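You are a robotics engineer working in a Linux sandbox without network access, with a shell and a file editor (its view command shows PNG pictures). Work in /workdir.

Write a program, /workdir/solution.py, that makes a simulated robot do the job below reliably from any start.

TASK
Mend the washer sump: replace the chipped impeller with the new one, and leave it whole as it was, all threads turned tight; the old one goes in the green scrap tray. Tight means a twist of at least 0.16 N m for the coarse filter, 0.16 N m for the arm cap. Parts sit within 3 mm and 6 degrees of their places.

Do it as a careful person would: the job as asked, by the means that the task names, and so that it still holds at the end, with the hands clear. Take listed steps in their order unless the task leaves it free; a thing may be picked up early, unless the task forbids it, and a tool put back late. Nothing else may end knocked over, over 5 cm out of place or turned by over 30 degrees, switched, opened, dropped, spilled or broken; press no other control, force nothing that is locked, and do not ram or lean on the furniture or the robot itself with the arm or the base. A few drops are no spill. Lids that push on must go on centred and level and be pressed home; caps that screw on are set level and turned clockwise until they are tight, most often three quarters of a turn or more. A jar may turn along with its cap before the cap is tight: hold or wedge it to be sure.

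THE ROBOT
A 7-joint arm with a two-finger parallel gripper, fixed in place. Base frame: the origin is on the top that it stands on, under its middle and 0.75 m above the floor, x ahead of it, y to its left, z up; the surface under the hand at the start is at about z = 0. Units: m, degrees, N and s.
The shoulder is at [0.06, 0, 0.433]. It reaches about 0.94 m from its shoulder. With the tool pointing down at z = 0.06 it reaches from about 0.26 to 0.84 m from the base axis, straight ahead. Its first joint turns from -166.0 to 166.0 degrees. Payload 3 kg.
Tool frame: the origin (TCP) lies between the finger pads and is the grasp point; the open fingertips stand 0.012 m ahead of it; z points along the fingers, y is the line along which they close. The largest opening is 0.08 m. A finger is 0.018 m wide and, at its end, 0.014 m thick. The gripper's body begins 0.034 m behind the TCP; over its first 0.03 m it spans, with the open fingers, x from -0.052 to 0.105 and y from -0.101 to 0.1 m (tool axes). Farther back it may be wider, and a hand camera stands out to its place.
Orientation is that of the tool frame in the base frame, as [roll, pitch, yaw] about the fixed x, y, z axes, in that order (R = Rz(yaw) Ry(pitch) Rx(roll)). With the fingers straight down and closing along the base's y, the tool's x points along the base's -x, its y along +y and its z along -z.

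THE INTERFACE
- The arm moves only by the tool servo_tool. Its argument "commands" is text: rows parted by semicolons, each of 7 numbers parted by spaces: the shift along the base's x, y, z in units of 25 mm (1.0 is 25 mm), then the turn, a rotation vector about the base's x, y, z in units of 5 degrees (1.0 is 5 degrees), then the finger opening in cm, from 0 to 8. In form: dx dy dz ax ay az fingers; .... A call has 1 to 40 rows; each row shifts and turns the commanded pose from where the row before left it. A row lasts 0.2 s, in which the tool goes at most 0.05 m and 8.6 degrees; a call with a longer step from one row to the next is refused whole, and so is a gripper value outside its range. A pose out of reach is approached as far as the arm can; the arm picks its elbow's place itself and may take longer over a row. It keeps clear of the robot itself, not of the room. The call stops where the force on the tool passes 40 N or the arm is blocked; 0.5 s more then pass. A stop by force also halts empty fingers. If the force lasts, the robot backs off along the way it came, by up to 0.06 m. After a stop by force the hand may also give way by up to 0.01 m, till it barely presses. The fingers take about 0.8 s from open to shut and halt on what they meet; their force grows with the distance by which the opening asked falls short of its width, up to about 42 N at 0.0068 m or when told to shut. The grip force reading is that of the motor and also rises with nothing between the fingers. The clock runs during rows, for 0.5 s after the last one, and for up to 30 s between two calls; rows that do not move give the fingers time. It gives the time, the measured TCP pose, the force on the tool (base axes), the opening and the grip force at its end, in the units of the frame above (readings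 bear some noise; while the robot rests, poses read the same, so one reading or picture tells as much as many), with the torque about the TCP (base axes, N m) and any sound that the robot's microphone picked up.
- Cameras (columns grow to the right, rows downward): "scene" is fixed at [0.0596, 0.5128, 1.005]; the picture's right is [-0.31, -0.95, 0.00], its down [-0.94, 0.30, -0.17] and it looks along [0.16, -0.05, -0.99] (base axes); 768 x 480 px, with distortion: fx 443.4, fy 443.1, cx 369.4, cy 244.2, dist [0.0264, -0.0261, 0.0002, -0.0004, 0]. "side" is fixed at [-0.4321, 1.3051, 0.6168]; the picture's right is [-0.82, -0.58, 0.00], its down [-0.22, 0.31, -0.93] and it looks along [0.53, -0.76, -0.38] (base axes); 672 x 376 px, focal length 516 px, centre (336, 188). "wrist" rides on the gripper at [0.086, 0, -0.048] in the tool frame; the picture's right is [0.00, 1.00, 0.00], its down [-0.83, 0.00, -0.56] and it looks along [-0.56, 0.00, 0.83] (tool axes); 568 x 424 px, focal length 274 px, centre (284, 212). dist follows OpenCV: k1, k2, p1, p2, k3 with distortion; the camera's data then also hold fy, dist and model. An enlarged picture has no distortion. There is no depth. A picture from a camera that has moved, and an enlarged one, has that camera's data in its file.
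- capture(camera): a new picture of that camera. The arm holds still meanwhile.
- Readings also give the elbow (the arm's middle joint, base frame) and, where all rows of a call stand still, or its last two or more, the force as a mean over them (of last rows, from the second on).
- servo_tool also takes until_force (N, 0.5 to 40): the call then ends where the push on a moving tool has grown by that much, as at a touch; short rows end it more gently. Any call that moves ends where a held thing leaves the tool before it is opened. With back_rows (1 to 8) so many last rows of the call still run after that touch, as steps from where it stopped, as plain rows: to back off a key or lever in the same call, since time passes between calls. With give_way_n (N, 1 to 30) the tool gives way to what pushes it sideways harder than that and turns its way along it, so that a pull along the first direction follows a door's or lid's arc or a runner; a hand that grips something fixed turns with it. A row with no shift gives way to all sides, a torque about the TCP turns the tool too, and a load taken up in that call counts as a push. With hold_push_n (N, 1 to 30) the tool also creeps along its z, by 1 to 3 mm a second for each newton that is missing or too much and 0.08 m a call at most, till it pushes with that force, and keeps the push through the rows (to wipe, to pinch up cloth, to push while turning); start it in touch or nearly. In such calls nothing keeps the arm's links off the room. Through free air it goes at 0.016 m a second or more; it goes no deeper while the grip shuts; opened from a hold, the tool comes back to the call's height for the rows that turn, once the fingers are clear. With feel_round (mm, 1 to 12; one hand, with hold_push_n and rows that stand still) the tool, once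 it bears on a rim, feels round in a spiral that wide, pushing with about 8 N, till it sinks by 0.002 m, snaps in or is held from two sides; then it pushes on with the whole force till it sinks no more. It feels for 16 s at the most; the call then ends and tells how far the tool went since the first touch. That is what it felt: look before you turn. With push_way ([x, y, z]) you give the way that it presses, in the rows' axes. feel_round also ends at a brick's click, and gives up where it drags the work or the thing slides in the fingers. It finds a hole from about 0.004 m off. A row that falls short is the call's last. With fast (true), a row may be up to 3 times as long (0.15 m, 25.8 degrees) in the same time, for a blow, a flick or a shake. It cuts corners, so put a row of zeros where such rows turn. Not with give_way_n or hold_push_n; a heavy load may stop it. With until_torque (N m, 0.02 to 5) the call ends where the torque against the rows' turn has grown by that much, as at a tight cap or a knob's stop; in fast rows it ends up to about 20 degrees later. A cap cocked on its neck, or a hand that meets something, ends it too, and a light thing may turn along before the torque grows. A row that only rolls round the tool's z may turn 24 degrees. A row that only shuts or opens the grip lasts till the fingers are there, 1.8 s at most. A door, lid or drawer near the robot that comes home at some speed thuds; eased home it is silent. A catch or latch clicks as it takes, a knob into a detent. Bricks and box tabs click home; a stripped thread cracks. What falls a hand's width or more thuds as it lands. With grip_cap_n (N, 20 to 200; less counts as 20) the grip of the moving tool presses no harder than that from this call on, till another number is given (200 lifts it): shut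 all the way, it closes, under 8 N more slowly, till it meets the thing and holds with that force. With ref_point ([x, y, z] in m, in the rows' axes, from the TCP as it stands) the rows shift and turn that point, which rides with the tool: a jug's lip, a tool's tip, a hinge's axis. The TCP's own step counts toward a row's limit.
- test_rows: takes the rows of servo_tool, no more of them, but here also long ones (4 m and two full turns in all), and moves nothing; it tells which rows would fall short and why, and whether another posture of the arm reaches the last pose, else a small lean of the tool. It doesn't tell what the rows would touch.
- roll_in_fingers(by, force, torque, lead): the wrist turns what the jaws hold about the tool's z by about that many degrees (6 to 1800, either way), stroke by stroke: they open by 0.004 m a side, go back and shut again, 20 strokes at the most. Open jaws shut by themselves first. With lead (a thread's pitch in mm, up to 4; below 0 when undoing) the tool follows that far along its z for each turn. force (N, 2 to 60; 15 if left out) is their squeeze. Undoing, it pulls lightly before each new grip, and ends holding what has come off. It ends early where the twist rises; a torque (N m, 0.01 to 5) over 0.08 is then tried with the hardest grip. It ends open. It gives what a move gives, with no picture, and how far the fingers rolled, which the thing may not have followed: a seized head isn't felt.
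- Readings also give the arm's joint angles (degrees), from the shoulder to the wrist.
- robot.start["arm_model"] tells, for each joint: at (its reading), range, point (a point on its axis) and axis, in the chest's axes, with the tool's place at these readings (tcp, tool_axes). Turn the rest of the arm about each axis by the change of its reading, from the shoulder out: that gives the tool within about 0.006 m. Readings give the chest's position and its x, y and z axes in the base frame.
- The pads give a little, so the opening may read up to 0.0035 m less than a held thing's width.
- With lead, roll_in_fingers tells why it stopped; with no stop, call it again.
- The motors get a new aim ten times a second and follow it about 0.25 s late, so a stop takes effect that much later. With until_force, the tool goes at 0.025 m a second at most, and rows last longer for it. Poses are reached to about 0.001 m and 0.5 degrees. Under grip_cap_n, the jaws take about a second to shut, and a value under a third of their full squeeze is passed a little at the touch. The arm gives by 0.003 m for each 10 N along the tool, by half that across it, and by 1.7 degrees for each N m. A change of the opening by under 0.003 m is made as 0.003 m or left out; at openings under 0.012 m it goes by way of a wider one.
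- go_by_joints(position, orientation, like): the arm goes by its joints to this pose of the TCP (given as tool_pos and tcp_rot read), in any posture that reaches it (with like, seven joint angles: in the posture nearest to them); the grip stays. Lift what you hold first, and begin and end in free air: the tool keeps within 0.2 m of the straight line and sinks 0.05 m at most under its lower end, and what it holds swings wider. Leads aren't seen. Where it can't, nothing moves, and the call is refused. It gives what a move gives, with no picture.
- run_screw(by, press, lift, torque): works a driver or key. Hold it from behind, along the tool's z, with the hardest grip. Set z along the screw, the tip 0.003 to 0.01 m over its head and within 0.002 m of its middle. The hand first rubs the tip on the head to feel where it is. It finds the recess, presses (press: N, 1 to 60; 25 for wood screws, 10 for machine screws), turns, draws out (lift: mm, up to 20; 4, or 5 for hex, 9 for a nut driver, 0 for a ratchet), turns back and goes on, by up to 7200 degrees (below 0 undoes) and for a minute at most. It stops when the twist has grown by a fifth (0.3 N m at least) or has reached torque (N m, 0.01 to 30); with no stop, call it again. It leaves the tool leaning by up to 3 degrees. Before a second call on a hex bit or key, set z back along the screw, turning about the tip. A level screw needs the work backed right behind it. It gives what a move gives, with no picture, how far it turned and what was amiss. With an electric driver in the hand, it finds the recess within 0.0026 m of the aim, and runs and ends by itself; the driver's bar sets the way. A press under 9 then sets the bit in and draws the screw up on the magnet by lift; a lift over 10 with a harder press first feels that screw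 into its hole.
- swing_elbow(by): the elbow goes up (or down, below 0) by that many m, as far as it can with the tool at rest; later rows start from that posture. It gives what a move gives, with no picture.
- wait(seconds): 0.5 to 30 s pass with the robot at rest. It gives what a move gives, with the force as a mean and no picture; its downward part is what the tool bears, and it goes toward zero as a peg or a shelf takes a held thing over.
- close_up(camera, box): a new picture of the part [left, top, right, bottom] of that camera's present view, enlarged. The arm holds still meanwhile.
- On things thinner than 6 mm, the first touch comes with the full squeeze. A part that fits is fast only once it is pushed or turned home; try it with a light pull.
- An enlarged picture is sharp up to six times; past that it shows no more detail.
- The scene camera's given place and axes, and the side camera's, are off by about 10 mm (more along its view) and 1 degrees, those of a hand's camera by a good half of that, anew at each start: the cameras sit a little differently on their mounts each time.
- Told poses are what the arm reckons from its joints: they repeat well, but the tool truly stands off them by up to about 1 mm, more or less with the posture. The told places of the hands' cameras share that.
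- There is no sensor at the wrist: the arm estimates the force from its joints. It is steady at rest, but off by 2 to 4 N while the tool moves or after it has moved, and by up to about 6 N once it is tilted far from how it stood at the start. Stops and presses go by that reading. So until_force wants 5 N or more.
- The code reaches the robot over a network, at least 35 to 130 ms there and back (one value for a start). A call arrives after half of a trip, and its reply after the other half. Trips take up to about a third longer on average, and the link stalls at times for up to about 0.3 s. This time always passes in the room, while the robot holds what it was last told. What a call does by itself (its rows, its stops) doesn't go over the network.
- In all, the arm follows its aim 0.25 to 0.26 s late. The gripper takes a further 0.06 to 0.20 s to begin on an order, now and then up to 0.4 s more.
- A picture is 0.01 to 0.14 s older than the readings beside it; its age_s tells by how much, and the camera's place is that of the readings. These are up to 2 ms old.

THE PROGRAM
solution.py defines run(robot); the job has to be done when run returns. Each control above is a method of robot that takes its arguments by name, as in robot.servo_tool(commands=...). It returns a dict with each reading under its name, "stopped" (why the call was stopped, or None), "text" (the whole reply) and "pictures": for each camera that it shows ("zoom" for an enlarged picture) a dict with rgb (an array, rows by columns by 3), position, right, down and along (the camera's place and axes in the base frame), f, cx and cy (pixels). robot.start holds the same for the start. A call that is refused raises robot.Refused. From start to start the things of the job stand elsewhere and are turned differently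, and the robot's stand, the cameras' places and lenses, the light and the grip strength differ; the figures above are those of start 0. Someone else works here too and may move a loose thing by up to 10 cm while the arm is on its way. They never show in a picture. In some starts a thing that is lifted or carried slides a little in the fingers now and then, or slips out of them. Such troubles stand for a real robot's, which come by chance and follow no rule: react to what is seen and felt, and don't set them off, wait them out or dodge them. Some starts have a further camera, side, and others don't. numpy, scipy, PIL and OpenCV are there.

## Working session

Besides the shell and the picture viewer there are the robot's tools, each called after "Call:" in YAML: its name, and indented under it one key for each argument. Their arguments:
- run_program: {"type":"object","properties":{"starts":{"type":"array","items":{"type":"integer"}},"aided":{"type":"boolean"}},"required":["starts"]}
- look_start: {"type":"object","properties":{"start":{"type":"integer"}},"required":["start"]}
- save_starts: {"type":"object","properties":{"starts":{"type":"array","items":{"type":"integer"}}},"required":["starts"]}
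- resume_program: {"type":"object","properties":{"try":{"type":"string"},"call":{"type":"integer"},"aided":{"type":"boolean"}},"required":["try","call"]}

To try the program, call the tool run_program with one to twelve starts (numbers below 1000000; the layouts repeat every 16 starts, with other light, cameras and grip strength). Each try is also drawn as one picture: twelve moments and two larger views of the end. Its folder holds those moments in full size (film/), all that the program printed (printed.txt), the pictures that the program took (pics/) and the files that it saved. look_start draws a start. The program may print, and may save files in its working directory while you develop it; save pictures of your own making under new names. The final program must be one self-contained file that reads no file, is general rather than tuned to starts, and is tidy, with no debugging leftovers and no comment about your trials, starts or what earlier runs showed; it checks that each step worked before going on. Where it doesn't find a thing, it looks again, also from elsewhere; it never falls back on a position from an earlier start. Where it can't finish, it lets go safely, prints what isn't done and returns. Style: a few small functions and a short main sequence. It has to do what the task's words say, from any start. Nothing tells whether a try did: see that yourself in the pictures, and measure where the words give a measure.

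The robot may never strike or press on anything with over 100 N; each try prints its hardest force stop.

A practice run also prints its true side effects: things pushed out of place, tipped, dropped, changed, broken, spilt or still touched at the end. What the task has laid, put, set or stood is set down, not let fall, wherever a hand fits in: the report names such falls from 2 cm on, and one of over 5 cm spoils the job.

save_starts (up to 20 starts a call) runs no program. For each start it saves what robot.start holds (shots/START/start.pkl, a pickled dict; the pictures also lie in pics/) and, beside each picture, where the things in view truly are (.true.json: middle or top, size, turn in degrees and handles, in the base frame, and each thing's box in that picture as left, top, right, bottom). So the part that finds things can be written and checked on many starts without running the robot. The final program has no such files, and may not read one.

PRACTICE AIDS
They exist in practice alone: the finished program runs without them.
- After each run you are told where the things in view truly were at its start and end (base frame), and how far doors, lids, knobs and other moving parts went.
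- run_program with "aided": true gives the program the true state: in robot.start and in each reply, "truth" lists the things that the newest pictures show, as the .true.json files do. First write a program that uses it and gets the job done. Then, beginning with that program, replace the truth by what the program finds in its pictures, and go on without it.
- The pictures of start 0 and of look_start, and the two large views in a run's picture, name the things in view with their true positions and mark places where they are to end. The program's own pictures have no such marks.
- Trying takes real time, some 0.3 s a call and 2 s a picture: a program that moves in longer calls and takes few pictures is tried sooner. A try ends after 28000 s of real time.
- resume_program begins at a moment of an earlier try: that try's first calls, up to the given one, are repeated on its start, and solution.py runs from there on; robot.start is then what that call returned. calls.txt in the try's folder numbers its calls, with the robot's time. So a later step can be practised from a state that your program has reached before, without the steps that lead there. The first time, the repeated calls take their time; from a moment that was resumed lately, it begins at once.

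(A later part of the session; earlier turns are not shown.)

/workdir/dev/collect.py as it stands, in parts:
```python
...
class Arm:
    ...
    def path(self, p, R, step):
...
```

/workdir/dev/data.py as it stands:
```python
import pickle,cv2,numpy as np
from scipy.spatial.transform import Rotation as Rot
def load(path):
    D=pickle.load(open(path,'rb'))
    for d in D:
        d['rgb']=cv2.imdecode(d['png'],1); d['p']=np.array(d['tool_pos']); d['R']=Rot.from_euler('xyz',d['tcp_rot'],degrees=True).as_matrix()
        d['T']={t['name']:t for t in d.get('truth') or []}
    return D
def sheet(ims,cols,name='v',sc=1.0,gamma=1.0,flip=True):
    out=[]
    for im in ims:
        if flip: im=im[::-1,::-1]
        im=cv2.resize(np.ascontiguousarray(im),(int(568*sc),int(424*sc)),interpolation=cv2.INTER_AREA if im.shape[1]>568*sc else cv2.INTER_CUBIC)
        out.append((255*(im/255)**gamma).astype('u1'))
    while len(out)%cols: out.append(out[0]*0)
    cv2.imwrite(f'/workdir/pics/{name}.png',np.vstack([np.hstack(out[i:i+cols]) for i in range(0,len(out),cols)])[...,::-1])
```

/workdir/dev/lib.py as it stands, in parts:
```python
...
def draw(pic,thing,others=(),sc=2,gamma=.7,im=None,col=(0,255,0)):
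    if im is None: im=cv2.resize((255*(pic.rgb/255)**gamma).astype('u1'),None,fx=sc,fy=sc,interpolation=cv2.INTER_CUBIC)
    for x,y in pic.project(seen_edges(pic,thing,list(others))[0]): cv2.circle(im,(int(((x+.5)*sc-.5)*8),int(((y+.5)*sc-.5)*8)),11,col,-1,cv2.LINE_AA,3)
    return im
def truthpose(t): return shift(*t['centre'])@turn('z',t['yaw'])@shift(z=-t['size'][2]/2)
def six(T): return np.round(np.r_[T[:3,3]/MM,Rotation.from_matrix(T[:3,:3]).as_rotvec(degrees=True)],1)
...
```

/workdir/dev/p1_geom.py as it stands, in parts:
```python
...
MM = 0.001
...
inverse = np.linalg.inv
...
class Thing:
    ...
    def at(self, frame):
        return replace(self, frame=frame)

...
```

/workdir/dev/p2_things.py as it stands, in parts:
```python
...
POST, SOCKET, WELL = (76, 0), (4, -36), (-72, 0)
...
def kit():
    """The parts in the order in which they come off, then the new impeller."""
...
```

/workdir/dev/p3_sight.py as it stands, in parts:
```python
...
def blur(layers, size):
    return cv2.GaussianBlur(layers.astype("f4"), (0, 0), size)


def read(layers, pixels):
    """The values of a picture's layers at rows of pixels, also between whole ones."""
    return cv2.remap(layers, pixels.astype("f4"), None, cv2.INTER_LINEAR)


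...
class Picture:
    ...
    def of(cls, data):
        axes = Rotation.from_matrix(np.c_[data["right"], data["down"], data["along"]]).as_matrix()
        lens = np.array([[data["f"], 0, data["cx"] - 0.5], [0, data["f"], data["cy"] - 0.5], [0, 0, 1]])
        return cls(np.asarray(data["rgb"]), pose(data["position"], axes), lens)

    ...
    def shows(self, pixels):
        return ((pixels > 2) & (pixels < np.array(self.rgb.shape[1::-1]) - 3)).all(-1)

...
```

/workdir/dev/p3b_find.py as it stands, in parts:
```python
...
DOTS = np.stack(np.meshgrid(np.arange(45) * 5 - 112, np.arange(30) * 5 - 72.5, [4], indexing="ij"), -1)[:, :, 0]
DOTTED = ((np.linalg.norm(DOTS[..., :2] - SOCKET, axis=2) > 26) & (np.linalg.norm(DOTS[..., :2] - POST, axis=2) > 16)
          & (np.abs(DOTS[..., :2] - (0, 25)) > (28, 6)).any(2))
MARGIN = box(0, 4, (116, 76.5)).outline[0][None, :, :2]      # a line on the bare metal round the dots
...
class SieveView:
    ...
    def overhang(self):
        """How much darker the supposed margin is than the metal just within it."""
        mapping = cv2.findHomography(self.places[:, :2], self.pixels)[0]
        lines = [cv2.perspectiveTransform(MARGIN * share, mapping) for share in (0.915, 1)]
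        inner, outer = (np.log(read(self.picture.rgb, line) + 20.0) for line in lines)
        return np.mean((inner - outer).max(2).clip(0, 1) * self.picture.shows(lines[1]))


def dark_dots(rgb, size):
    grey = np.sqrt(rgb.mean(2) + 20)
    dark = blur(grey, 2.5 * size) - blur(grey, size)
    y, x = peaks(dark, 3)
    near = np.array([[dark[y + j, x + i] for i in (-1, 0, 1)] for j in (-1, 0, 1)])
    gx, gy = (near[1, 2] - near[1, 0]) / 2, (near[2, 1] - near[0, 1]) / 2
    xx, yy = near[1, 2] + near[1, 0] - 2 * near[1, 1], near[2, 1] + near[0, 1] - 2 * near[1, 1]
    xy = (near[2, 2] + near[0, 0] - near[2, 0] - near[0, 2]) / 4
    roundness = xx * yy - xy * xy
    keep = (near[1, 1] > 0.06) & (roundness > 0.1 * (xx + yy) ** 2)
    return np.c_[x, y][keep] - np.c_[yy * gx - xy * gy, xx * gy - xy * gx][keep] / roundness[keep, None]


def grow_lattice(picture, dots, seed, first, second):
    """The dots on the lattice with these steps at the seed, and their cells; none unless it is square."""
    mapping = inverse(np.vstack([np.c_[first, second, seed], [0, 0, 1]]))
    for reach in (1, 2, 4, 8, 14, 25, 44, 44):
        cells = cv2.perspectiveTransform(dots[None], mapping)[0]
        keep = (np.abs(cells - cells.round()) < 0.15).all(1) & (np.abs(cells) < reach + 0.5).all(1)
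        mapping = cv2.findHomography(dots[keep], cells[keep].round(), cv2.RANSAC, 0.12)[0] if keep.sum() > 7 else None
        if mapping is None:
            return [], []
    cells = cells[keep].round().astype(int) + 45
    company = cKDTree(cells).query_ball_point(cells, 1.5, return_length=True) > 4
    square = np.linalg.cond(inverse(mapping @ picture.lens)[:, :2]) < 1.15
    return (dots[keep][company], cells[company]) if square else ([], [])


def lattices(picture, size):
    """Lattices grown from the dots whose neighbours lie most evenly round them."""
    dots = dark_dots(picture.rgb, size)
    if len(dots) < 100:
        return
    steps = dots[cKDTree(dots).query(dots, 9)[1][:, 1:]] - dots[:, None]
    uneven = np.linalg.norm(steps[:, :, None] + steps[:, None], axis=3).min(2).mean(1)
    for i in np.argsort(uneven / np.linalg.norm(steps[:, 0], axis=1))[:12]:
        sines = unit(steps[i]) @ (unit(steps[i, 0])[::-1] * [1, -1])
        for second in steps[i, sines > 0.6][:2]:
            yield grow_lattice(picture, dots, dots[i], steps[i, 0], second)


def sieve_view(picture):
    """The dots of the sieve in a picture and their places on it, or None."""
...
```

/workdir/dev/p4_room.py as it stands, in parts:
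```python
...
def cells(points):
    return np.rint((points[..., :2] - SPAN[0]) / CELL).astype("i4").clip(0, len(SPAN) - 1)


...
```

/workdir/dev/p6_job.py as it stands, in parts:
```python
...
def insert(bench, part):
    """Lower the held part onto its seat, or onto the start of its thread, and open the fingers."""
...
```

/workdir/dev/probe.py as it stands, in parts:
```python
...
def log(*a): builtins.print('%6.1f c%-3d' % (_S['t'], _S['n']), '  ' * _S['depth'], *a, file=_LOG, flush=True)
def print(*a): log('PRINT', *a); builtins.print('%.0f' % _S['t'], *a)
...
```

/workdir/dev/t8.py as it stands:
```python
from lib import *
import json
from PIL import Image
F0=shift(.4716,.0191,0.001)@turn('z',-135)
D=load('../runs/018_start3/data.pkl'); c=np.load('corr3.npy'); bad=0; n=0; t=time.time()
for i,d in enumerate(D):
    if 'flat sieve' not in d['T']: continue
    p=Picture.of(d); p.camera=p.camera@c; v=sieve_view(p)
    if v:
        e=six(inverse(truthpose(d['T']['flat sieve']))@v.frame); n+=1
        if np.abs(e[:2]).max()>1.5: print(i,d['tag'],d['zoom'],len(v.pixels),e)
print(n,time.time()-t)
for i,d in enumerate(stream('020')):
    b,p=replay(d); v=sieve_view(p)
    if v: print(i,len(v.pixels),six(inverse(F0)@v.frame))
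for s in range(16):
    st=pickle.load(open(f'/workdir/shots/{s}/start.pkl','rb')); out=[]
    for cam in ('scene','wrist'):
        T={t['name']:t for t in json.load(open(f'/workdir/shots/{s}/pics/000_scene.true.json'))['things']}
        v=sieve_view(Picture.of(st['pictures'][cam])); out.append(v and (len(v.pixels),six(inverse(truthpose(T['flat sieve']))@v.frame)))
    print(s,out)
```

```bash
cd /workdir/dev && cat > t9.py <<'EOF'
from lib import *
import sys
D=load('../runs/018_start3/data.pkl'); c=np.load('corr3.npy'); ims=[]
for i in map(int,sys.argv[1:]):
    d=D[i]; p=Picture.of(d); p.camera=p.camera@c; v=sieve_view(p); im=(255*(p.rgb/255)**.7).astype('u1').copy()
    im=cv2.resize(im,None,fx=1.5,fy=1.5,interpolation=cv2.INTER_CUBIC)
    if v:
        for x,y in v.pixels: cv2.circle(im,(int((x+.5)*1.5),int((y+.5)*1.5)),1,(0,255,0),-1)
        im=draw(p,kit()[5].at(v.frame),im=im,sc=1.5,col=(255,0,0))
    print(i,d['tag'],v and six(inverse(truthpose(d['T']['flat sieve']))@v.frame)); ims.append(im)
sheet(ims,2,sc=1.4,flip=False)
EOF
python3 t9.py 2 66 74 123; python3 t8.py | head -40
```

```text
2 whole [15.2  0.1  0.5 -0.  -0.  -0. ]
66 held flat sieve [-5.   0.   0.7  0.1 -0.  -0.1]
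74 without flat sieve [19.3  0.3  0.8  0.  -0.  -0.2]
123 held spray arm [75.5 13.9  0.7  0.   0.  89.6]
2 whole False 752 [15.2  0.1  0.5 -0.  -0.  -0. ]
18 without arm cap True 361 [69.7 14.6  0.6 -0.   0.  89.9]
20 without arm cap True 390 [75.1 40.   0.3  0.1 -0.1 90. ]
22 without arm cap True 560 [114.4   0.3   0.7   0.2  -0.   -0.1]
41 without bearing ring True 475 [129.5  -0.    0.5  -0.    0.   -0.1]
43 without bearing ring True 605 [119.4  25.5  -0.2   0.1   0.6   0.2]
45 without bearing ring True 656 [ -4.4   0.5   0.3  -0.1  -0.2 179.9]
66 held flat sieve False 716 [-5.   0.   0.7  0.1 -0.  -0.1]
68 parked flat sieve True 634 [-19.7 -44.1   1.   -0.5   0.1 -89.8]
70 parked flat sieve True 503 [44.2 -5.7  1.   0.6 -0.2 -0.6]
72 parked flat sieve True 614 [-21.  -64.2   0.5  -0.2   0.7 -90.6]
74 without flat sieve False 468 [19.3  0.3  0.8  0.  -0.  -0.2]
84 without pump cover False 467 [19.   0.4  0.6  0.  -0.  -0.1]
96 without chipped impeller True 466 [-76.2   0.3   1.6  -0.1   0.2 179.7]
97 without chipped impeller False 467 [19.2  0.5  0.5  0.  -0.  -0.2]
100 without chipped impeller True 330 [-144.1   16.4   -0.8   -0.6   -0.2  179.9]
123 held spray arm False 329 [75.5 13.9  0.7  0.   0.  89.6]
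55 14.55863881111145
0 759 [ -7.5 -19.8  66.1  -1.    0.3   0.7]
1 570 [ 0.2  0.8 68.8  0.3 -0.6  0.1]
2 808 [-0.9  0.8 68.1 -0.2 -0.7  0.1]
3 736 [-0.9 -0.4 68.5  0.6 -0.3  0.1]
4 709 [-1.5  0.6 69.   0.2 -0.6  0.3]
5 366 [ -7.5 -19.7  65.9  -1.    0.3   0.8]
6 499 [-1.4  1.2 70.8  0.6  0.2  0.1]
7 766 [ -7.5 -19.8  66.   -1.    0.3   0.7]
8 566 [-0.   1.1 68.6  0.3 -0.6  0.1]
9 805 [-0.7  0.8 68.3 -0.2 -0.7  0.1]
10 731 [-0.8 -0.1 68.7  0.6 -0.3  0.1]
11 711 [-1.4  0.6 68.8  0.3 -0.6  0.3]
13 205 [-144.2    0.8   68.2    0.4   -0.1 -180. ]
16 462 [-0.3  0.3 68.7 -0.1 -0.1  0.1]
17 788 [-0.4  0.3 68.  -0.1 -0.1  0.1]
19 797 [-0.2  0.1 68.3 -0.1 -0.1  0. ]
21 1008 [-0.1  0.2 68.2 -0.  -0.1  0. ]
0 [None, None]
1 [(752, array([11.7, 13.8,  3.9,  0. , -0.9, -0.1])), (258, array([-3.9,  3.7, -5.9,  0.1, -0.1, -0.1]))]
2 [(900, array([-2.7, -3.8, -3.6,  0.4, -0.1, -0.5])), (715, array([-9.3,  8.3, -8.3,  0.5,  0.5,  0.1]))]
3 [(765, array([ -7.3, -20.1,  -1. ,  -1. ,   0.3,   0.7])), (619, array([ 0.2,  1.4,  1.4,  0.6, -0.3,  0.1]))]
4 [(595, array([ 8. ,  5.9, -2.7, -0. , -0.2, -0.2])), (816, array([-5.6,  6.2, -6.3,  0.1,  0.1,  0.2]))]
```

View /workdir/pics/v.png

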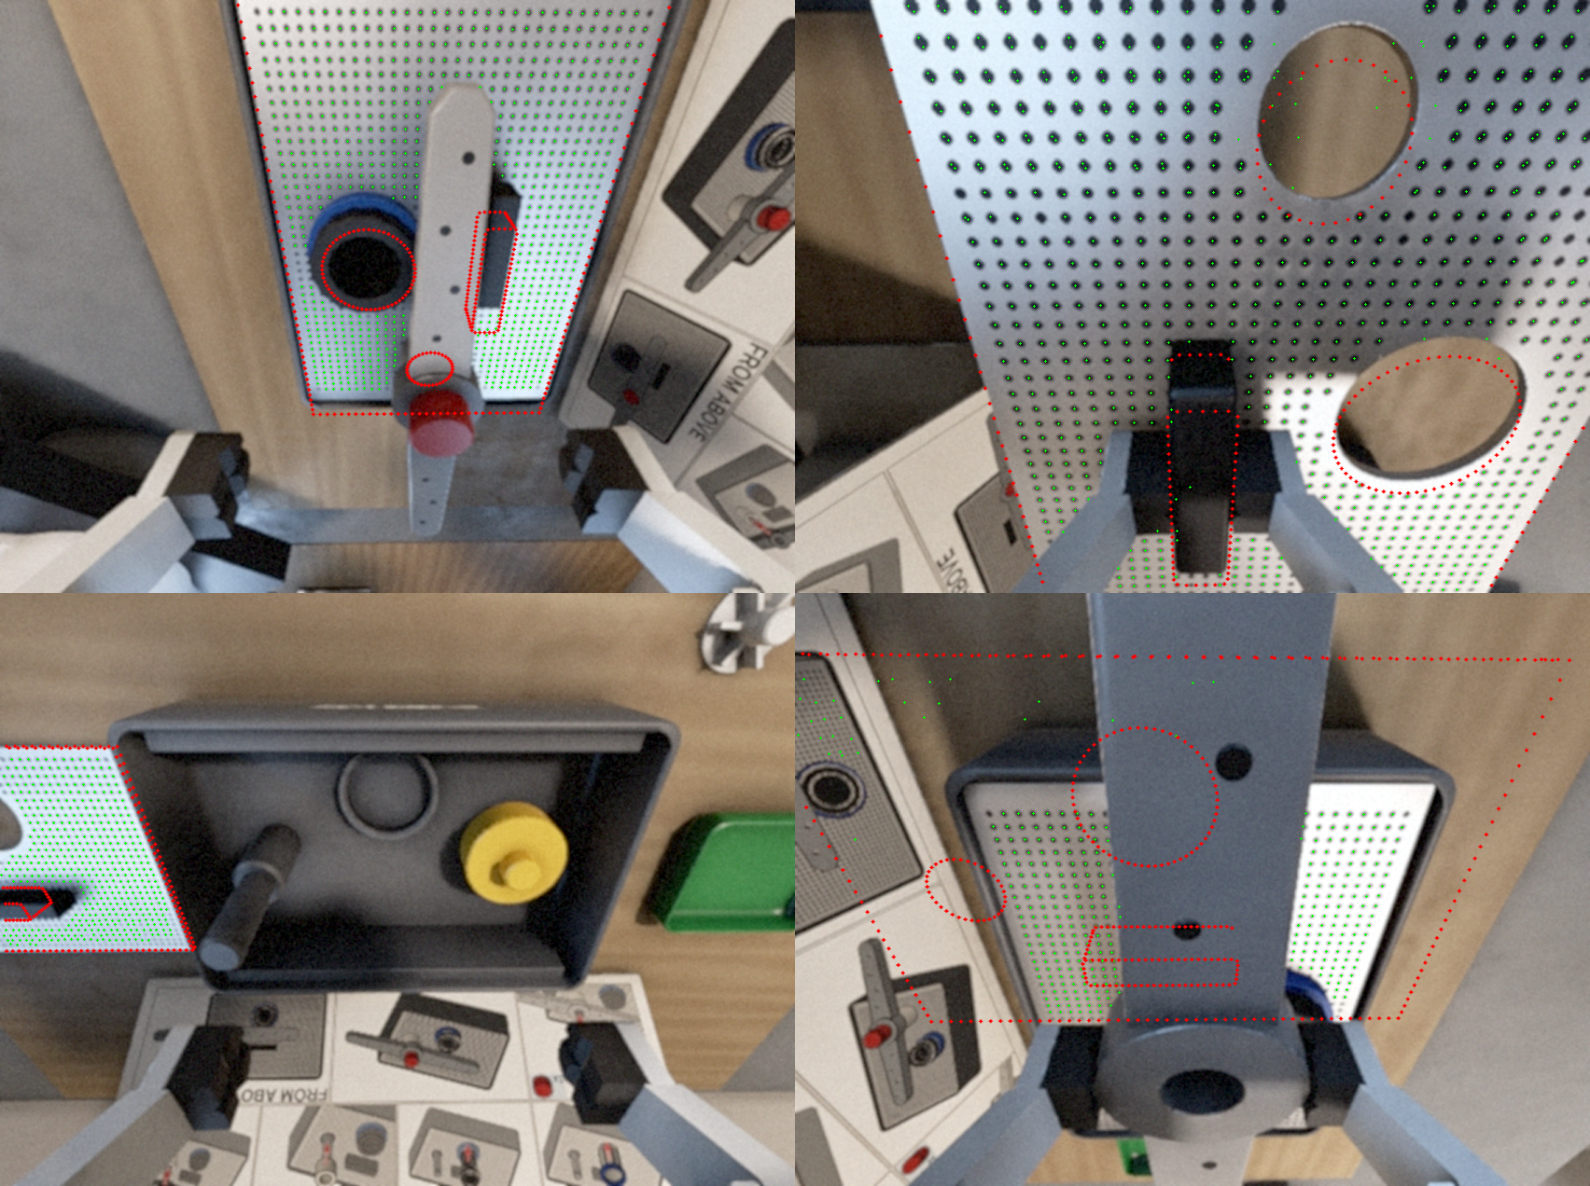

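```bash
cd /workdir/dev && python3 - <<'EOF'
s=open('p3b_find.py').read()
s=s.replace('''        """How much darker the supposed margin is than the metal just within it."""
        mapping = cv2.findHomography(self.places[:, :2], self.pixels)[0]
        lines = [cv2.perspectiveTransform(MARGIN * share, mapping) for share in (0.915, 1)]
        inner, outer = (np.log(read(self.picture.rgb, line) + 20.0) for line in lines)
        return np.mean((inner - outer).max(2).clip(0, 1) * self.picture.shows(lines[1]))
''','''        """How much the brightness changes across the supposed margin."""
        mapping = cv2.findHomography(self.places[:, :2], self.pixels)[0]
        lines = np.vstack([cv2.perspectiveTransform(MARGIN * share, mapping) for share in (0.83, 0.87, 0.915, 1)])
        change = np.ptp(np.log(read(self.picture.rgb, lines) + 20.0), axis=0).max(1)
        return np.mean(change.clip(0, 1) * self.picture.shows(lines[-1]))
''')
open('p3b_find.py','w').write(s)
s=open('p3b_find.py').read()
s=s.replace('''    cells = cells[keep].round().astype(int) + 45
    company = cKDTree(cells).query_ball_point(cells, 1.5, return_length=True) > 4
''','''    cells = cells[keep].round().astype(int) + 45
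    company = cKDTree(cells).query_ball_point(cells, 1.5, return_length=True) > 4
''')
open('p3b_find.py','w').write(s)
EOF
cat > t10.py <<'EOF'
from lib import *
D=load('../runs/018_start3/data.pkl'); c=np.load('corr3.npy')
for i in (2,66,74):
    d=D[i]; p=Picture.of(d); v=sieve_view(p); g=np.sqrt(p.rgb.mean(2)+20)
    for size in (1,1.7):
        dk=read(blur(g,2.5*size)-blur(g,size),v.pixels[None])[0]; print(i,size,np.percentile(dk,[1,2,5,10,25,50,75,95]).round(2))
EOF
python3 t10.py; python3 t8.py | grep -v True
```

```text
2 1 [0.21 0.24 0.31 0.37 0.53 1.16 1.85 2.41]
2 1.7 [-0.42 -0.25 -0.15 -0.03  0.1   0.52  1.15  1.71]
66 1 [0.1  0.18 0.94 1.32 1.71 2.11 2.37 2.75]
66 1.7 [0.05 0.13 0.52 0.76 1.31 2.21 2.86 3.63]
74 1 [0.07 0.09 0.12 0.15 0.22 0.38 0.63 0.88]
74 1.7 [-0.76 -0.69 -0.46 -0.3  -0.06  0.03  0.13  0.28]
66 held flat sieve False 716 [-5.   0.   0.7  0.1 -0.  -0.1]
74 without flat sieve False 468 [19.3  0.3  0.8  0.  -0.  -0.2]
84 without pump cover False 467 [19.   0.4  0.6  0.  -0.  -0.1]
97 without chipped impeller False 467 [19.2  0.5  0.5  0.  -0.  -0.2]
123 held spray arm False 318 [115.   -0.9   0.8   0.   -0.   -0.4]
55 14.499472618103027
0 759 [ -7.5 -19.8  66.1  -1.    0.3   0.7]
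1 570 [ 0.2  0.8 68.8  0.3 -0.6  0.1]
2 808 [-0.9  0.8 68.1 -0.2 -0.7  0.1]
3 736 [-0.9 -0.4 68.5  0.6 -0.3  0.1]
4 709 [-1.5  0.6 69.   0.2 -0.6  0.3]
5 366 [ -7.5 -19.7  65.9  -1.    0.3   0.8]
6 499 [-1.4  1.2 70.8  0.6  0.2  0.1]
7 766 [ -7.5 -19.8  66.   -1.    0.3   0.7]
8 566 [-0.   1.1 68.6  0.3 -0.6  0.1]
9 805 [-0.7  0.8 68.3 -0.2 -0.7  0.1]
10 731 [-0.8 -0.1 68.7  0.6 -0.3  0.1]
11 711 [-1.4  0.6 68.8  0.3 -0.6  0.3]
13 201 [-30.7   0.4  69.1  -0.2  -0.2  -0.1]
16 462 [-0.3  0.3 68.7 -0.1 -0.1  0.1]
17 788 [-0.4  0.3 68.  -0.1 -0.1  0.1]
19 797 [-0.2  0.1 68.3 -0.1 -0.1  0. ]
21 1008 [-0.1  0.2 68.2 -0.  -0.1  0. ]
0 [None, None]
1 [(752, array([11.7, 13.8,  3.9,  0. , -0.9, -0.1])), (258, array([-3.9,  3.7, -5.9,  0.1, -0.1, -0.1]))]
2 [(900, array([-2.7, -3.8, -3.6,  0.4, -0.1, -0.5])), (715, array([-9.3,  8.3, -8.3,  0.5,  0.5,  0.1]))]
3 [(765, array([ -7.3, -20.1,  -1. ,  -1. ,   0.3,   0.7])), (619, array([ 0.2,  1.4,  1.4,  0.6, -0.3,  0.1]))]
4 [(595, array([ 8. ,  5.9, -2.7, -0. , -0.2, -0.2])), (816, array([-5.6,  6.2, -6.3,  0.1,  0.1,  0.2]))]
5 [(670, array([ -9.6, -10.7,  -7.8,  -0.4,   0.9,  -0.1])), None]
6 [(894, array([  5.3,  21.3, -11.2,   1.3,  -0.2,   0.5])), (465, array([-3.5, 10. , -7.7,  0.2,  0.6,  0.2]))]
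7 [(511, array([-6.5,  5.4,  1.7,  0.2,  0.5, -0.4])), (635, array([ 4.5, -3.6,  6.7, -0.2,  0.5, -0.7]))]
8 [(617, array([16.7,  7.4, -8.6,  0.1, -0.7,  0.3])), (710, array([-0.7, -1.4,  2.1,  0. ,  0.3, -0.5]))]
9 [(222, array([-14.7,   0.8,  17.1,  -0.4,   0.4,   0.2])), (724, array([ 0.1, -7. ,  5.7,  0.1,  0.1, -0.1]))]
10 [(886, array([-8.3,  2.8, -3.2,  1.2,  0.2, -1.5])), (721, array([ 0.3, -1.2, -4.9, -0.3, -0.1,  0.2]))]
11 [(770, array([ -3.7, -18.2,  19.7,  -0.5,   0.6,   0.8])), (835, array([-0. ,  4.2, 13.7,  0.2,  0.6, -0.3]))]
12 [(781, array([17.2,  2.8,  6.8,  0. , -0.6,  0.6])), (777, array([ -4.2,   2.8, -12. ,   0.3,  -0.1,   0.1]))]
13 [(269, array([-152.2,    9.9,   -6. ,   -0.6,    0.6, -179.5])), (339, array([ 7.7,  4.5,  1.6, -0.5, -0.1, -0.3]))]
14 [(881, array([  3. , -10.2,   4.9,  -0.4,   1.1,  -1.6])), None]
15 [None, (498, array([ 1.2, -7. ,  2.6,  0.3,  0.4, -0.3]))]
```

```bash
cd /workdir/dev && python3 - <<'EOF'
s=open('p3b_find.py').read()
s=s.replace('''def dark_dots(rgb, size):
    grey''','''def dark_dots(rgb, size):
    """The middles of small dark spots, and how dark they are."""
    grey''')
s=s.replace('''    return np.c_[x, y][keep] - np.c_[yy * gx - xy * gy, xx * gy - xy * gx][keep] / roundness[keep, None]
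''','''    offsets = np.c_[yy * gx - xy * gy, xx * gy - xy * gx][keep] / roundness[keep, None]
    return np.c_[x, y][keep] - offsets, near[1, 1, keep]
''')
s=s.replace("def grow_lattice(picture, dots, seed, first, second):","def grow_lattice(picture, dots, darkness, seed, first, second):")
s=s.replace('''    cells = cells[keep].round().astype(int) + 45
''','''    keep &= darkness > 0.18 * np.median(darkness[keep])
    cells = cells[keep].round().astype(int) + 45
''')
s=s.replace("    dots = dark_dots(picture.rgb, size)","    dots, darkness = dark_dots(picture.rgb, size)")
s=s.replace("grow_lattice(picture, dots, dots[i]","grow_lattice(picture, dots, darkness, dots[i]")
open('p3b_find.py','w').write(s)
EOF
python3 t8.py | grep -v True | head -8; python3 - <<'EOF'
import sys; sys.path.insert(0,'/workdir/dev')
from lib import *
D=load('/workdir/runs/018_start3/data.pkl'); c=np.load('/workdir/dev/corr3.npy')
print([(i,d['tag']) for i,d in enumerate(D) if 'sieve' in d['tag'] and not d['zoom']])
d=D[66]; p=Picture.of(d); p.camera=p.camera@c; v=sieve_view(p)
for du in (-10,-5,0,5,10):
    pl=v.places+[du*MM,0,0]; ij=np.rint((pl[:,:2]/MM-(-112,-72.5))/5).astype(int); ok=(ij>=0).all(1)&(ij<DOTTED.shape).all(1)
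    print(du,DOTTED[tuple(ij[ok].T)].sum(),SieveView(p,v.pixels,pl).overhang())
print(six(inverse(truthpose(d['T']['flat sieve']))@v.frame))
EOF
```

```text
66 held flat sieve False 692 [-5.   0.   0.7  0.1 -0.  -0.1]
74 without flat sieve False 468 [19.3  0.3  0.8  0.  -0.  -0.2]
84 without pump cover False 467 [19.   0.4  0.6  0.  -0.  -0.1]
97 without chipped impeller False 467 [19.2  0.5  0.5  0.  -0.  -0.2]
55 14.38938021659851
0 758 [ -7.5 -19.8  66.1  -1.    0.3   0.7]
1 570 [ 0.2  0.8 68.8  0.3 -0.6  0.1]
2 802 [-0.9  0.8 68.1 -0.2 -0.7  0.1]
[(66, 'held flat sieve'), (67, 'parked flat sieve'), (69, 'parked flat sieve'), (71, 'parked flat sieve'), (73, 'without flat sieve'), (74, 'without flat sieve'), (75, 'without flat sieve'), (115, 'held flat sieve'), (116, 'fitted flat sieve')]
-10 680 0.09948650607296672
-5 686 0.0967917904427283
0 688 0.09666361609752153
5 672 0.10106685982334285
10 656 0.10387024975002905
[-5.   0.   0.7  0.1 -0.  -0.1]
```

```bash
cd /workdir/dev && python3 - <<'EOF'
from lib import *
D=load('/workdir/runs/018_start3/data.pkl'); c=np.load('/workdir/dev/corr3.npy')
acc=np.zeros(DOTTED.shape,int)
for i in (66,67,69,71,115,116):
    d=D[i]; p=Picture.of(d); p.camera=p.camera@c; v=sieve_view(p)
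    e=six(inverse(truthpose(d['T']['flat sieve']))@v.frame); print(i,e)
    ij=np.rint((v.places[:,:2]/MM+np.round(e[:2]/5)*5-(-112,-72.5))/5).astype(int); ok=(ij>=0).all(1)&(ij<DOTTED.shape).all(1)
    acc[tuple(ij[ok].T)]+=1
for j in range(29,-1,-1): print(''.join((str(acc[i,j]) if acc[i,j] else '.')+(' ' if DOTTED[i,j] else '*') for i in range(45)))
for C in (POST,SOCKET):
    r=np.linalg.norm(DOTS[...,:2]-C,axis=2); k=r<35
    print(sorted((round(a,1),b) for a,b in zip(r[k].tolist(),acc[k].tolist()) if (13<a<23 if C==POST else 23<a<32)))
EOF
```

```text
66 [-5.   0.   0.7  0.1 -0.  -0.1]
67 [-0.7  0.2  0.5  0.   0.  -0.1]
69 [-0.8  0.4  0.6 -0.   0.1 -0.2]
71 [-1.1  0.4  0.8 -0.   0.  -0.2]
115 [-0.3  0.4  1.1  0.   0.   0. ]
116 [-0.   0.3  0.4 -0.   0.   0. ]
. 3 3 3 3 3 3 3 3 3 3 3 3 4 4 6 6 6 6 6 6 6 6 6 6 6 6 6 6 6 6 6 6 6 5 4 5 5 5 5 4 4 2 1 . 
3 3 3 3 3 3 3 3 3 3 3 3 3 4 4 6 6 6 6 6 6 6 6 6 6 6 6 6 6 6 6 6 6 6 6 5 5 5 5 5 5 4 2 2 1 
3 3 3 3 3 3 3 3 3 3 3 3 3 4 4 4 6 6 6 6 6 6 6 6 6 6 6 6 6 6 6 6 6 5 6 6 6 5 5 5 5 4 2 2 1 
4 4 4 4 4 4 4 4 3 3 3 4 4 4 4 4 4 5 6 6 6 6 6 6 6 6 6 6 6 6 6 6 6 5 5 6 6 6 5 5 5 4 2 2 1 
4 4 4 4 4 4 4 4 6 6 6 4 4 4 4 4 4 4 4 4 6 6 6 6 6 6 6 6 6 6 6 6 6 6 6 6 6 5 6 5 5 4 2 2 1 
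4 4 4 4 4 4 4 4 6 6 6 6 6 4 3 3 3 3 3 3 3 3 3 5 5 5 5 5 6 6 6 6 6 5 6 6 6 6 6 6 5 4 2 2 1 
4 4 4 4 4 4 4 4 6 6 6 6 6 5 3 3 3 3 3 3 3 3 3 5 5 5 5 5 6 6 6 6 6 6 6 6 6 6 6 6 6 4 2 2 1 
4 4 4 4 4 4 4 4 6 6 6 6 6 5 3 2 2 2 2 2 2 2 2 4 5 5 5 5 5 6 6 6 6 6 6 6 6 6 6 6 6 5 3 2 1 
4 4 3 4 4 4 4 4 5 5 4 4 5 4 1 1 1 1 2 2 2 2 2 2 2 2 4 4 4 6 6 6 6 6 6 6 6 6 6 6 6 5 3 3 1 
4 4 4 4 4 4 4 4 4 4 4 4 4 2 2 . . .*.*.*.*.*.*.*.*.*.*.*3*6 6 6 6 6 6 6 6 6 6 6 6 5 3 3 2 
4 4 4 4 4 4 4 4 4 4 4 4 4 2 1 1 . .*.*.*.*.*.*.*.*.*.*.*.*6 6 6 6 6 6 6 5 6 6 6 6 5 3 3 2 
4 4 4 4 4 4 4 4 5 5 4 4 4 4 2 2 1 . . . . . . 1 1 3 3 4 5 6 6 6 6 6 6 6 6 . . 6 5 5 3 3 2 
3 4 3 4 4 4 4 4 6 6 6 6 6 6 3 3 3 3 3 3 3 3 3 3 5 5 5 5 6 6 6 6 6 6 6 . 1*.*.*2*. 4 3 3 2 
3 4 4 4 4 4 4 4 6 6 6 6 6 6 4 4 4 4 4 4 4 4 4 6 6 6 6 6 6 6 6 6 6 6 6 .*.*.*.*.*.*. 3 3 2 
3 3 4 4 4 4 4 4 6 6 6 6 6 4 4 4 4 4 4 4 4 4 4 6 6 6 6 6 6 6 6 6 6 6 . .*.*.*.*.*.*. 3 3 2 
3 4 4 4 4 4 4 4 6 6 6 6 4 4 4 4 4 4 4 4 5 6 6 6 6 6 6 6 6 6 6 6 6 6 . .*.*.*.*.*.*. 3 3 2 
3 3 4 4 4 4 4 4 4 5 5 4 4 4 4 4 4 4 6 6 6 6 6 . . 6 6 6 6 6 6 5 6 6 6 .*.*.*.*.*1*. 3 3 2 
3 4 4 4 4 4 4 3 3 3 3 3 3 4 4 4 4 6 6 6 . .*.*.*.*.*. 6 6 6 6 6 6 6 6 . .*.*.*1*. 5 3 3 2 
2 4 3 3 3 3 3 3 3 3 3 3 3 4 4 5 6 6 6 . .*.*.*.*.*.*.*. 6 6 6 6 6 5 5 5 5 . . 5 4 5 3 3 2 
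2 3 3 3 3 3 3 3 3 3 3 3 3 3 6 6 6 6 6 .*.*.*.*.*.*.*.*.*. 6 6 6 6 5 5 5 5 5 5 5 5 5 3 3 2 
1 3 3 3 3 3 3 3 3 3 3 3 3 5 6 6 6 6 . .*.*.*.*.*.*.*.*.*.*6 6 6 5 6 5 4 5 5 5 5 6 5 3 3 2 
1 2 3 3 3 3 3 3 3 3 3 4 5 6 6 6 6 6 . .*.*.*.*.*.*.*.*.*1*6 6 6 6 6 6 6 5 5 5 5 6 5 3 3 1 
1 3 3 3 3 3 3 3 3 3 5 5 5 6 6 6 6 6 . .*.*.*.*.*.*.*.*.*1*6 6 6 6 5 6 6 6 6 6 6 6 5 3 2 1 
1 3 3 3 3 3 3 3 3 5 5 5 5 6 6 6 6 6 . .*.*.*.*.*.*.*.*.*.*6 6 6 6 6 6 6 6 6 6 6 4 2 2 2 1 
2 2 3 3 3 3 3 3 5 5 6 6 6 6 6 6 6 6 . .*.*.*.*.*.*.*.*.*. 6 6 6 6 6 5 5 6 6 4 4 3 2 2 2 1 
1 3 3 3 3 3 3 3 5 6 6 6 6 6 6 6 6 6 6 . .*.*.*.*.*.*.*.*6 6 6 6 5 4 4 4 4 4 4 3 3 2 2 2 1 
1 3 3 3 3 3 4 6 6 6 6 6 6 6 6 6 6 6 6 6 . .*.*.*.*.*.*. 6 6 6 6 5 4 4 4 4 4 3 3 3 2 2 2 1 
1 3 3 3 3 4 4 6 6 6 6 6 6 6 6 6 6 6 6 6 6 . . . . . 6 6 6 6 6 4 4 4 4 4 4 3 3 3 3 2 2 2 1 
1 3 2 3 3 4 4 6 6 6 6 6 6 6 6 6 6 6 6 6 6 6 6 6 6 6 6 6 6 4 4 4 4 4 4 4 3 3 3 3 3 2 2 2 1 
. 1 3 3 3 4 4 4 6 6 6 6 6 6 6 6 6 6 6 6 6 6 6 6 6 6 5 4 4 4 4 4 4 4 3 3 3 3 3 3 2 2 2 1 . 
[(13.2, 0), (13.2, 0), (14.2, 0), (14.2, 1), (14.3, 1), (14.3, 2), (14.8, 0), (14.8, 1), (15.0, 0), (15.0, 0), (17.2, 0), (17.2, 0), (17.3, 0), (17.3, 0), (17.6, 0), (17.6, 0), (17.8, 0), (17.8, 0), (18.0, 0), (18.0, 0), (18.2, 0), (18.2, 0), (18.6, 0), (18.6, 0), (18.8, 5), (18.8, 6), (19.2, 5), (19.2, 6), (19.5, 6), (19.5, 6), (21.1, 4), (21.1, 5), (21.2, 4), (21.2, 5), (21.8, 5), (21.8, 6), (21.9, 6), (21.9, 6), (22.1, 3), (22.1, 3), (22.6, 5), (22.6, 6), (22.7, 5), (22.7, 6)]
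[(23.2, 0), (23.3, 0), (23.3, 0), (23.5, 0), (23.8, 0), (23.9, 0), (24.0, 1), (24.2, 0), (24.3, 0), (24.3, 1), (24.5, 0), (24.9, 0), (25.0, 0), (25.2, 0), (25.2, 0), (25.5, 0), (25.7, 0), (25.9, 0), (26.0, 0), (26.2, 0), (26.5, 0), (26.5, 0), (26.6, 0), (26.7, 0), (26.8, 0), (26.8, 0), (26.8, 0), (27.2, 0), (27.4, 0), (27.4, 0), (27.5, 0), (28.0, 0), (28.0, 0), (28.4, 0), (28.4, 0), (28.5, 0), (28.7, 0), (28.7, 0), (28.8, 0), (29.0, 6), (29.1, 6), (29.1, 6), (29.2, 6), (29.3, 6), (29.7, 6), (29.9, 6), (30.0, 6), (30.1, 6), (30.2, 6), (30.2, 6), (30.3, 6), (30.5, 6), (30.8, 6), (31.0, 6), (31.0, 6), (31.2, 6), (31.2, 6), (31.5, 6), (31.5, 6), (31.7, 6), (31.8, 6), (31.8, 6), (31.9, 6), (32.0, 6)]
```

```bash
cd /workdir/dev && python3 - <<'EOF'
s=open('p3b_find.py').read()
s=s.replace('''DOTTED = ((np.linalg.norm(DOTS[..., :2] - SOCKET, axis=2) > 26) & (np.linalg.norm(DOTS[..., :2] - POST, axis=2) > 16)
          & (np.abs(DOTS[..., :2] - (0, 25)) > (28, 6)).any(2))''','''DOTTED = ((np.linalg.norm(DOTS[..., :2] - SOCKET, axis=2) > 28.9)
          & (np.linalg.norm(DOTS[..., :2] - POST, axis=2) > 18.7)
          & (np.abs(DOTS[..., :2] - (0, 25)) > (28, 6)).any(2))''')
open('p3b_find.py','w').write(s)
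EOF
python3 t8.py
```

```text
18 without arm cap True 311 [74.8 14.6  0.6 -0.  -0.  89.9]
20 without arm cap True 297 [ 81.3   6.8  -3.5   0.1  -1.9 -90.6]
22 without arm cap True 446 [39.9 14.9  0.8  0.1 -0.1 89.9]
70 parked flat sieve True 403 [44.1 -5.6  0.6  0.5 -0.1 -0.6]
72 parked flat sieve True 509 [-1.6 -0.1 -0.3 -0.4  0.3 -0. ]
74 without flat sieve False 468 [19.3  0.3  0.8  0.  -0.  -0.2]
84 without pump cover False 467 [19.   0.4  0.6  0.  -0.  -0.1]
97 without chipped impeller False 467 [19.2  0.5  0.5  0.  -0.  -0.2]
100 without chipped impeller True 335 [-144.    26.4   -0.9   -0.7   -0.1  179.9]
55 15.992567539215088
0 758 [ -7.5 -19.8  66.1  -1.    0.3   0.7]
1 570 [ 0.2  0.8 68.8  0.3 -0.6  0.1]
2 802 [-0.9  0.8 68.1 -0.2 -0.7  0.1]
3 717 [-0.9 -0.4 68.5  0.6 -0.3  0.1]
4 707 [-1.5  0.6 69.   0.2 -0.6  0.3]
5 366 [ -7.5 -19.7  65.9  -1.    0.3   0.8]
6 499 [-1.4  1.2 70.8  0.6  0.2  0.1]
7 765 [ -7.5 -19.8  66.   -1.    0.3   0.7]
8 566 [-0.   1.1 68.6  0.3 -0.6  0.1]
9 801 [-0.7  0.8 68.3 -0.2 -0.7  0.1]
10 726 [-0.8 -0.1 68.7  0.6 -0.3  0.1]
11 709 [-1.4  0.6 68.8  0.3 -0.6  0.3]
13 197 [-30.6   0.6  69.   -0.1  -0.1   0. ]
16 458 [-0.3  0.3 68.7 -0.1 -0.1  0.1]
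17 785 [-0.4  0.3 68.  -0.1 -0.1  0.1]
19 793 [-0.2  0.1 68.3 -0.1 -0.1  0. ]
21 1003 [-0.1  0.2 68.2 -0.  -0.1  0. ]
0 [None, None]
1 [(752, array([11.7, 13.8,  3.9,  0. , -0.9, -0.1])), (258, array([-3.9,  3.7, -5.9,  0.1, -0.1, -0.1]))]
2 [(897, array([-2.8, -3.8, -3.6,  0.4, -0.1, -0.5])), (713, array([-9.3,  8.3, -8.3,  0.5,  0.5,  0.1]))]
3 [(762, array([ -7.3, -20.1,  -1. ,  -1. ,   0.3,   0.7])), (619, array([ 0.2,  1.4,  1.4,  0.6, -0.3,  0.1]))]
4 [(595, array([ 8. ,  5.9, -2.7, -0. , -0.2, -0.2])), (811, array([-5.6,  6.2, -6.3,  0.1,  0.1,  0.2]))]
5 [(670, array([ -9.6, -10.7,  -7.8,  -0.4,   0.9,  -0.1])), None]
6 [(893, array([  5.3,  21.3, -11.2,   1.3,  -0.2,   0.5])), (465, array([-3.5, 10. , -7.7,  0.2,  0.6,  0.2]))]
7 [(511, array([-6.5,  5.4,  1.7,  0.2,  0.5, -0.4])), (635, array([ 4.5, -3.6,  6.7, -0.2,  0.5, -0.7]))]
8 [(617, array([16.7,  7.4, -8.6,  0.1, -0.7,  0.3])), (710, array([-0.7, -1.4,  2.1,  0. ,  0.3, -0.5]))]
9 [(222, array([-14.7,   0.8,  17.1,  -0.4,   0.4,   0.2])), (721, array([ 0.1, -7. ,  5.7,  0.1,  0.1, -0.1]))]
10 [(884, array([-8.3,  2.8, -3.2,  1.2,  0.2, -1.5])), (721, array([ 0.3, -1.2, -4.9, -0.3, -0.1,  0.2]))]
11 [(769, array([ -3.7, -18.2,  19.7,  -0.5,   0.6,   0.8])), (826, array([-0. ,  4.2, 13.7,  0.2,  0.7, -0.3]))]
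12 [(781, array([17.2,  2.8,  6.8,  0. , -0.6,  0.6])), (777, array([ -4.2,   2.8, -12. ,   0.3,  -0.1,   0.1]))]
13 [(269, array([-152.2,    9.9,   -6. ,   -0.6,    0.6, -179.5])), (339, array([ 7.7,  4.5,  1.6, -0.5, -0.1, -0.3]))]
14 [(880, array([  3. , -10.2,   4.9,  -0.4,   1.1,  -1.6])), None]
15 [None, (498, array([ 1.2, -7. ,  2.6,  0.3,  0.4, -0.3]))]
```

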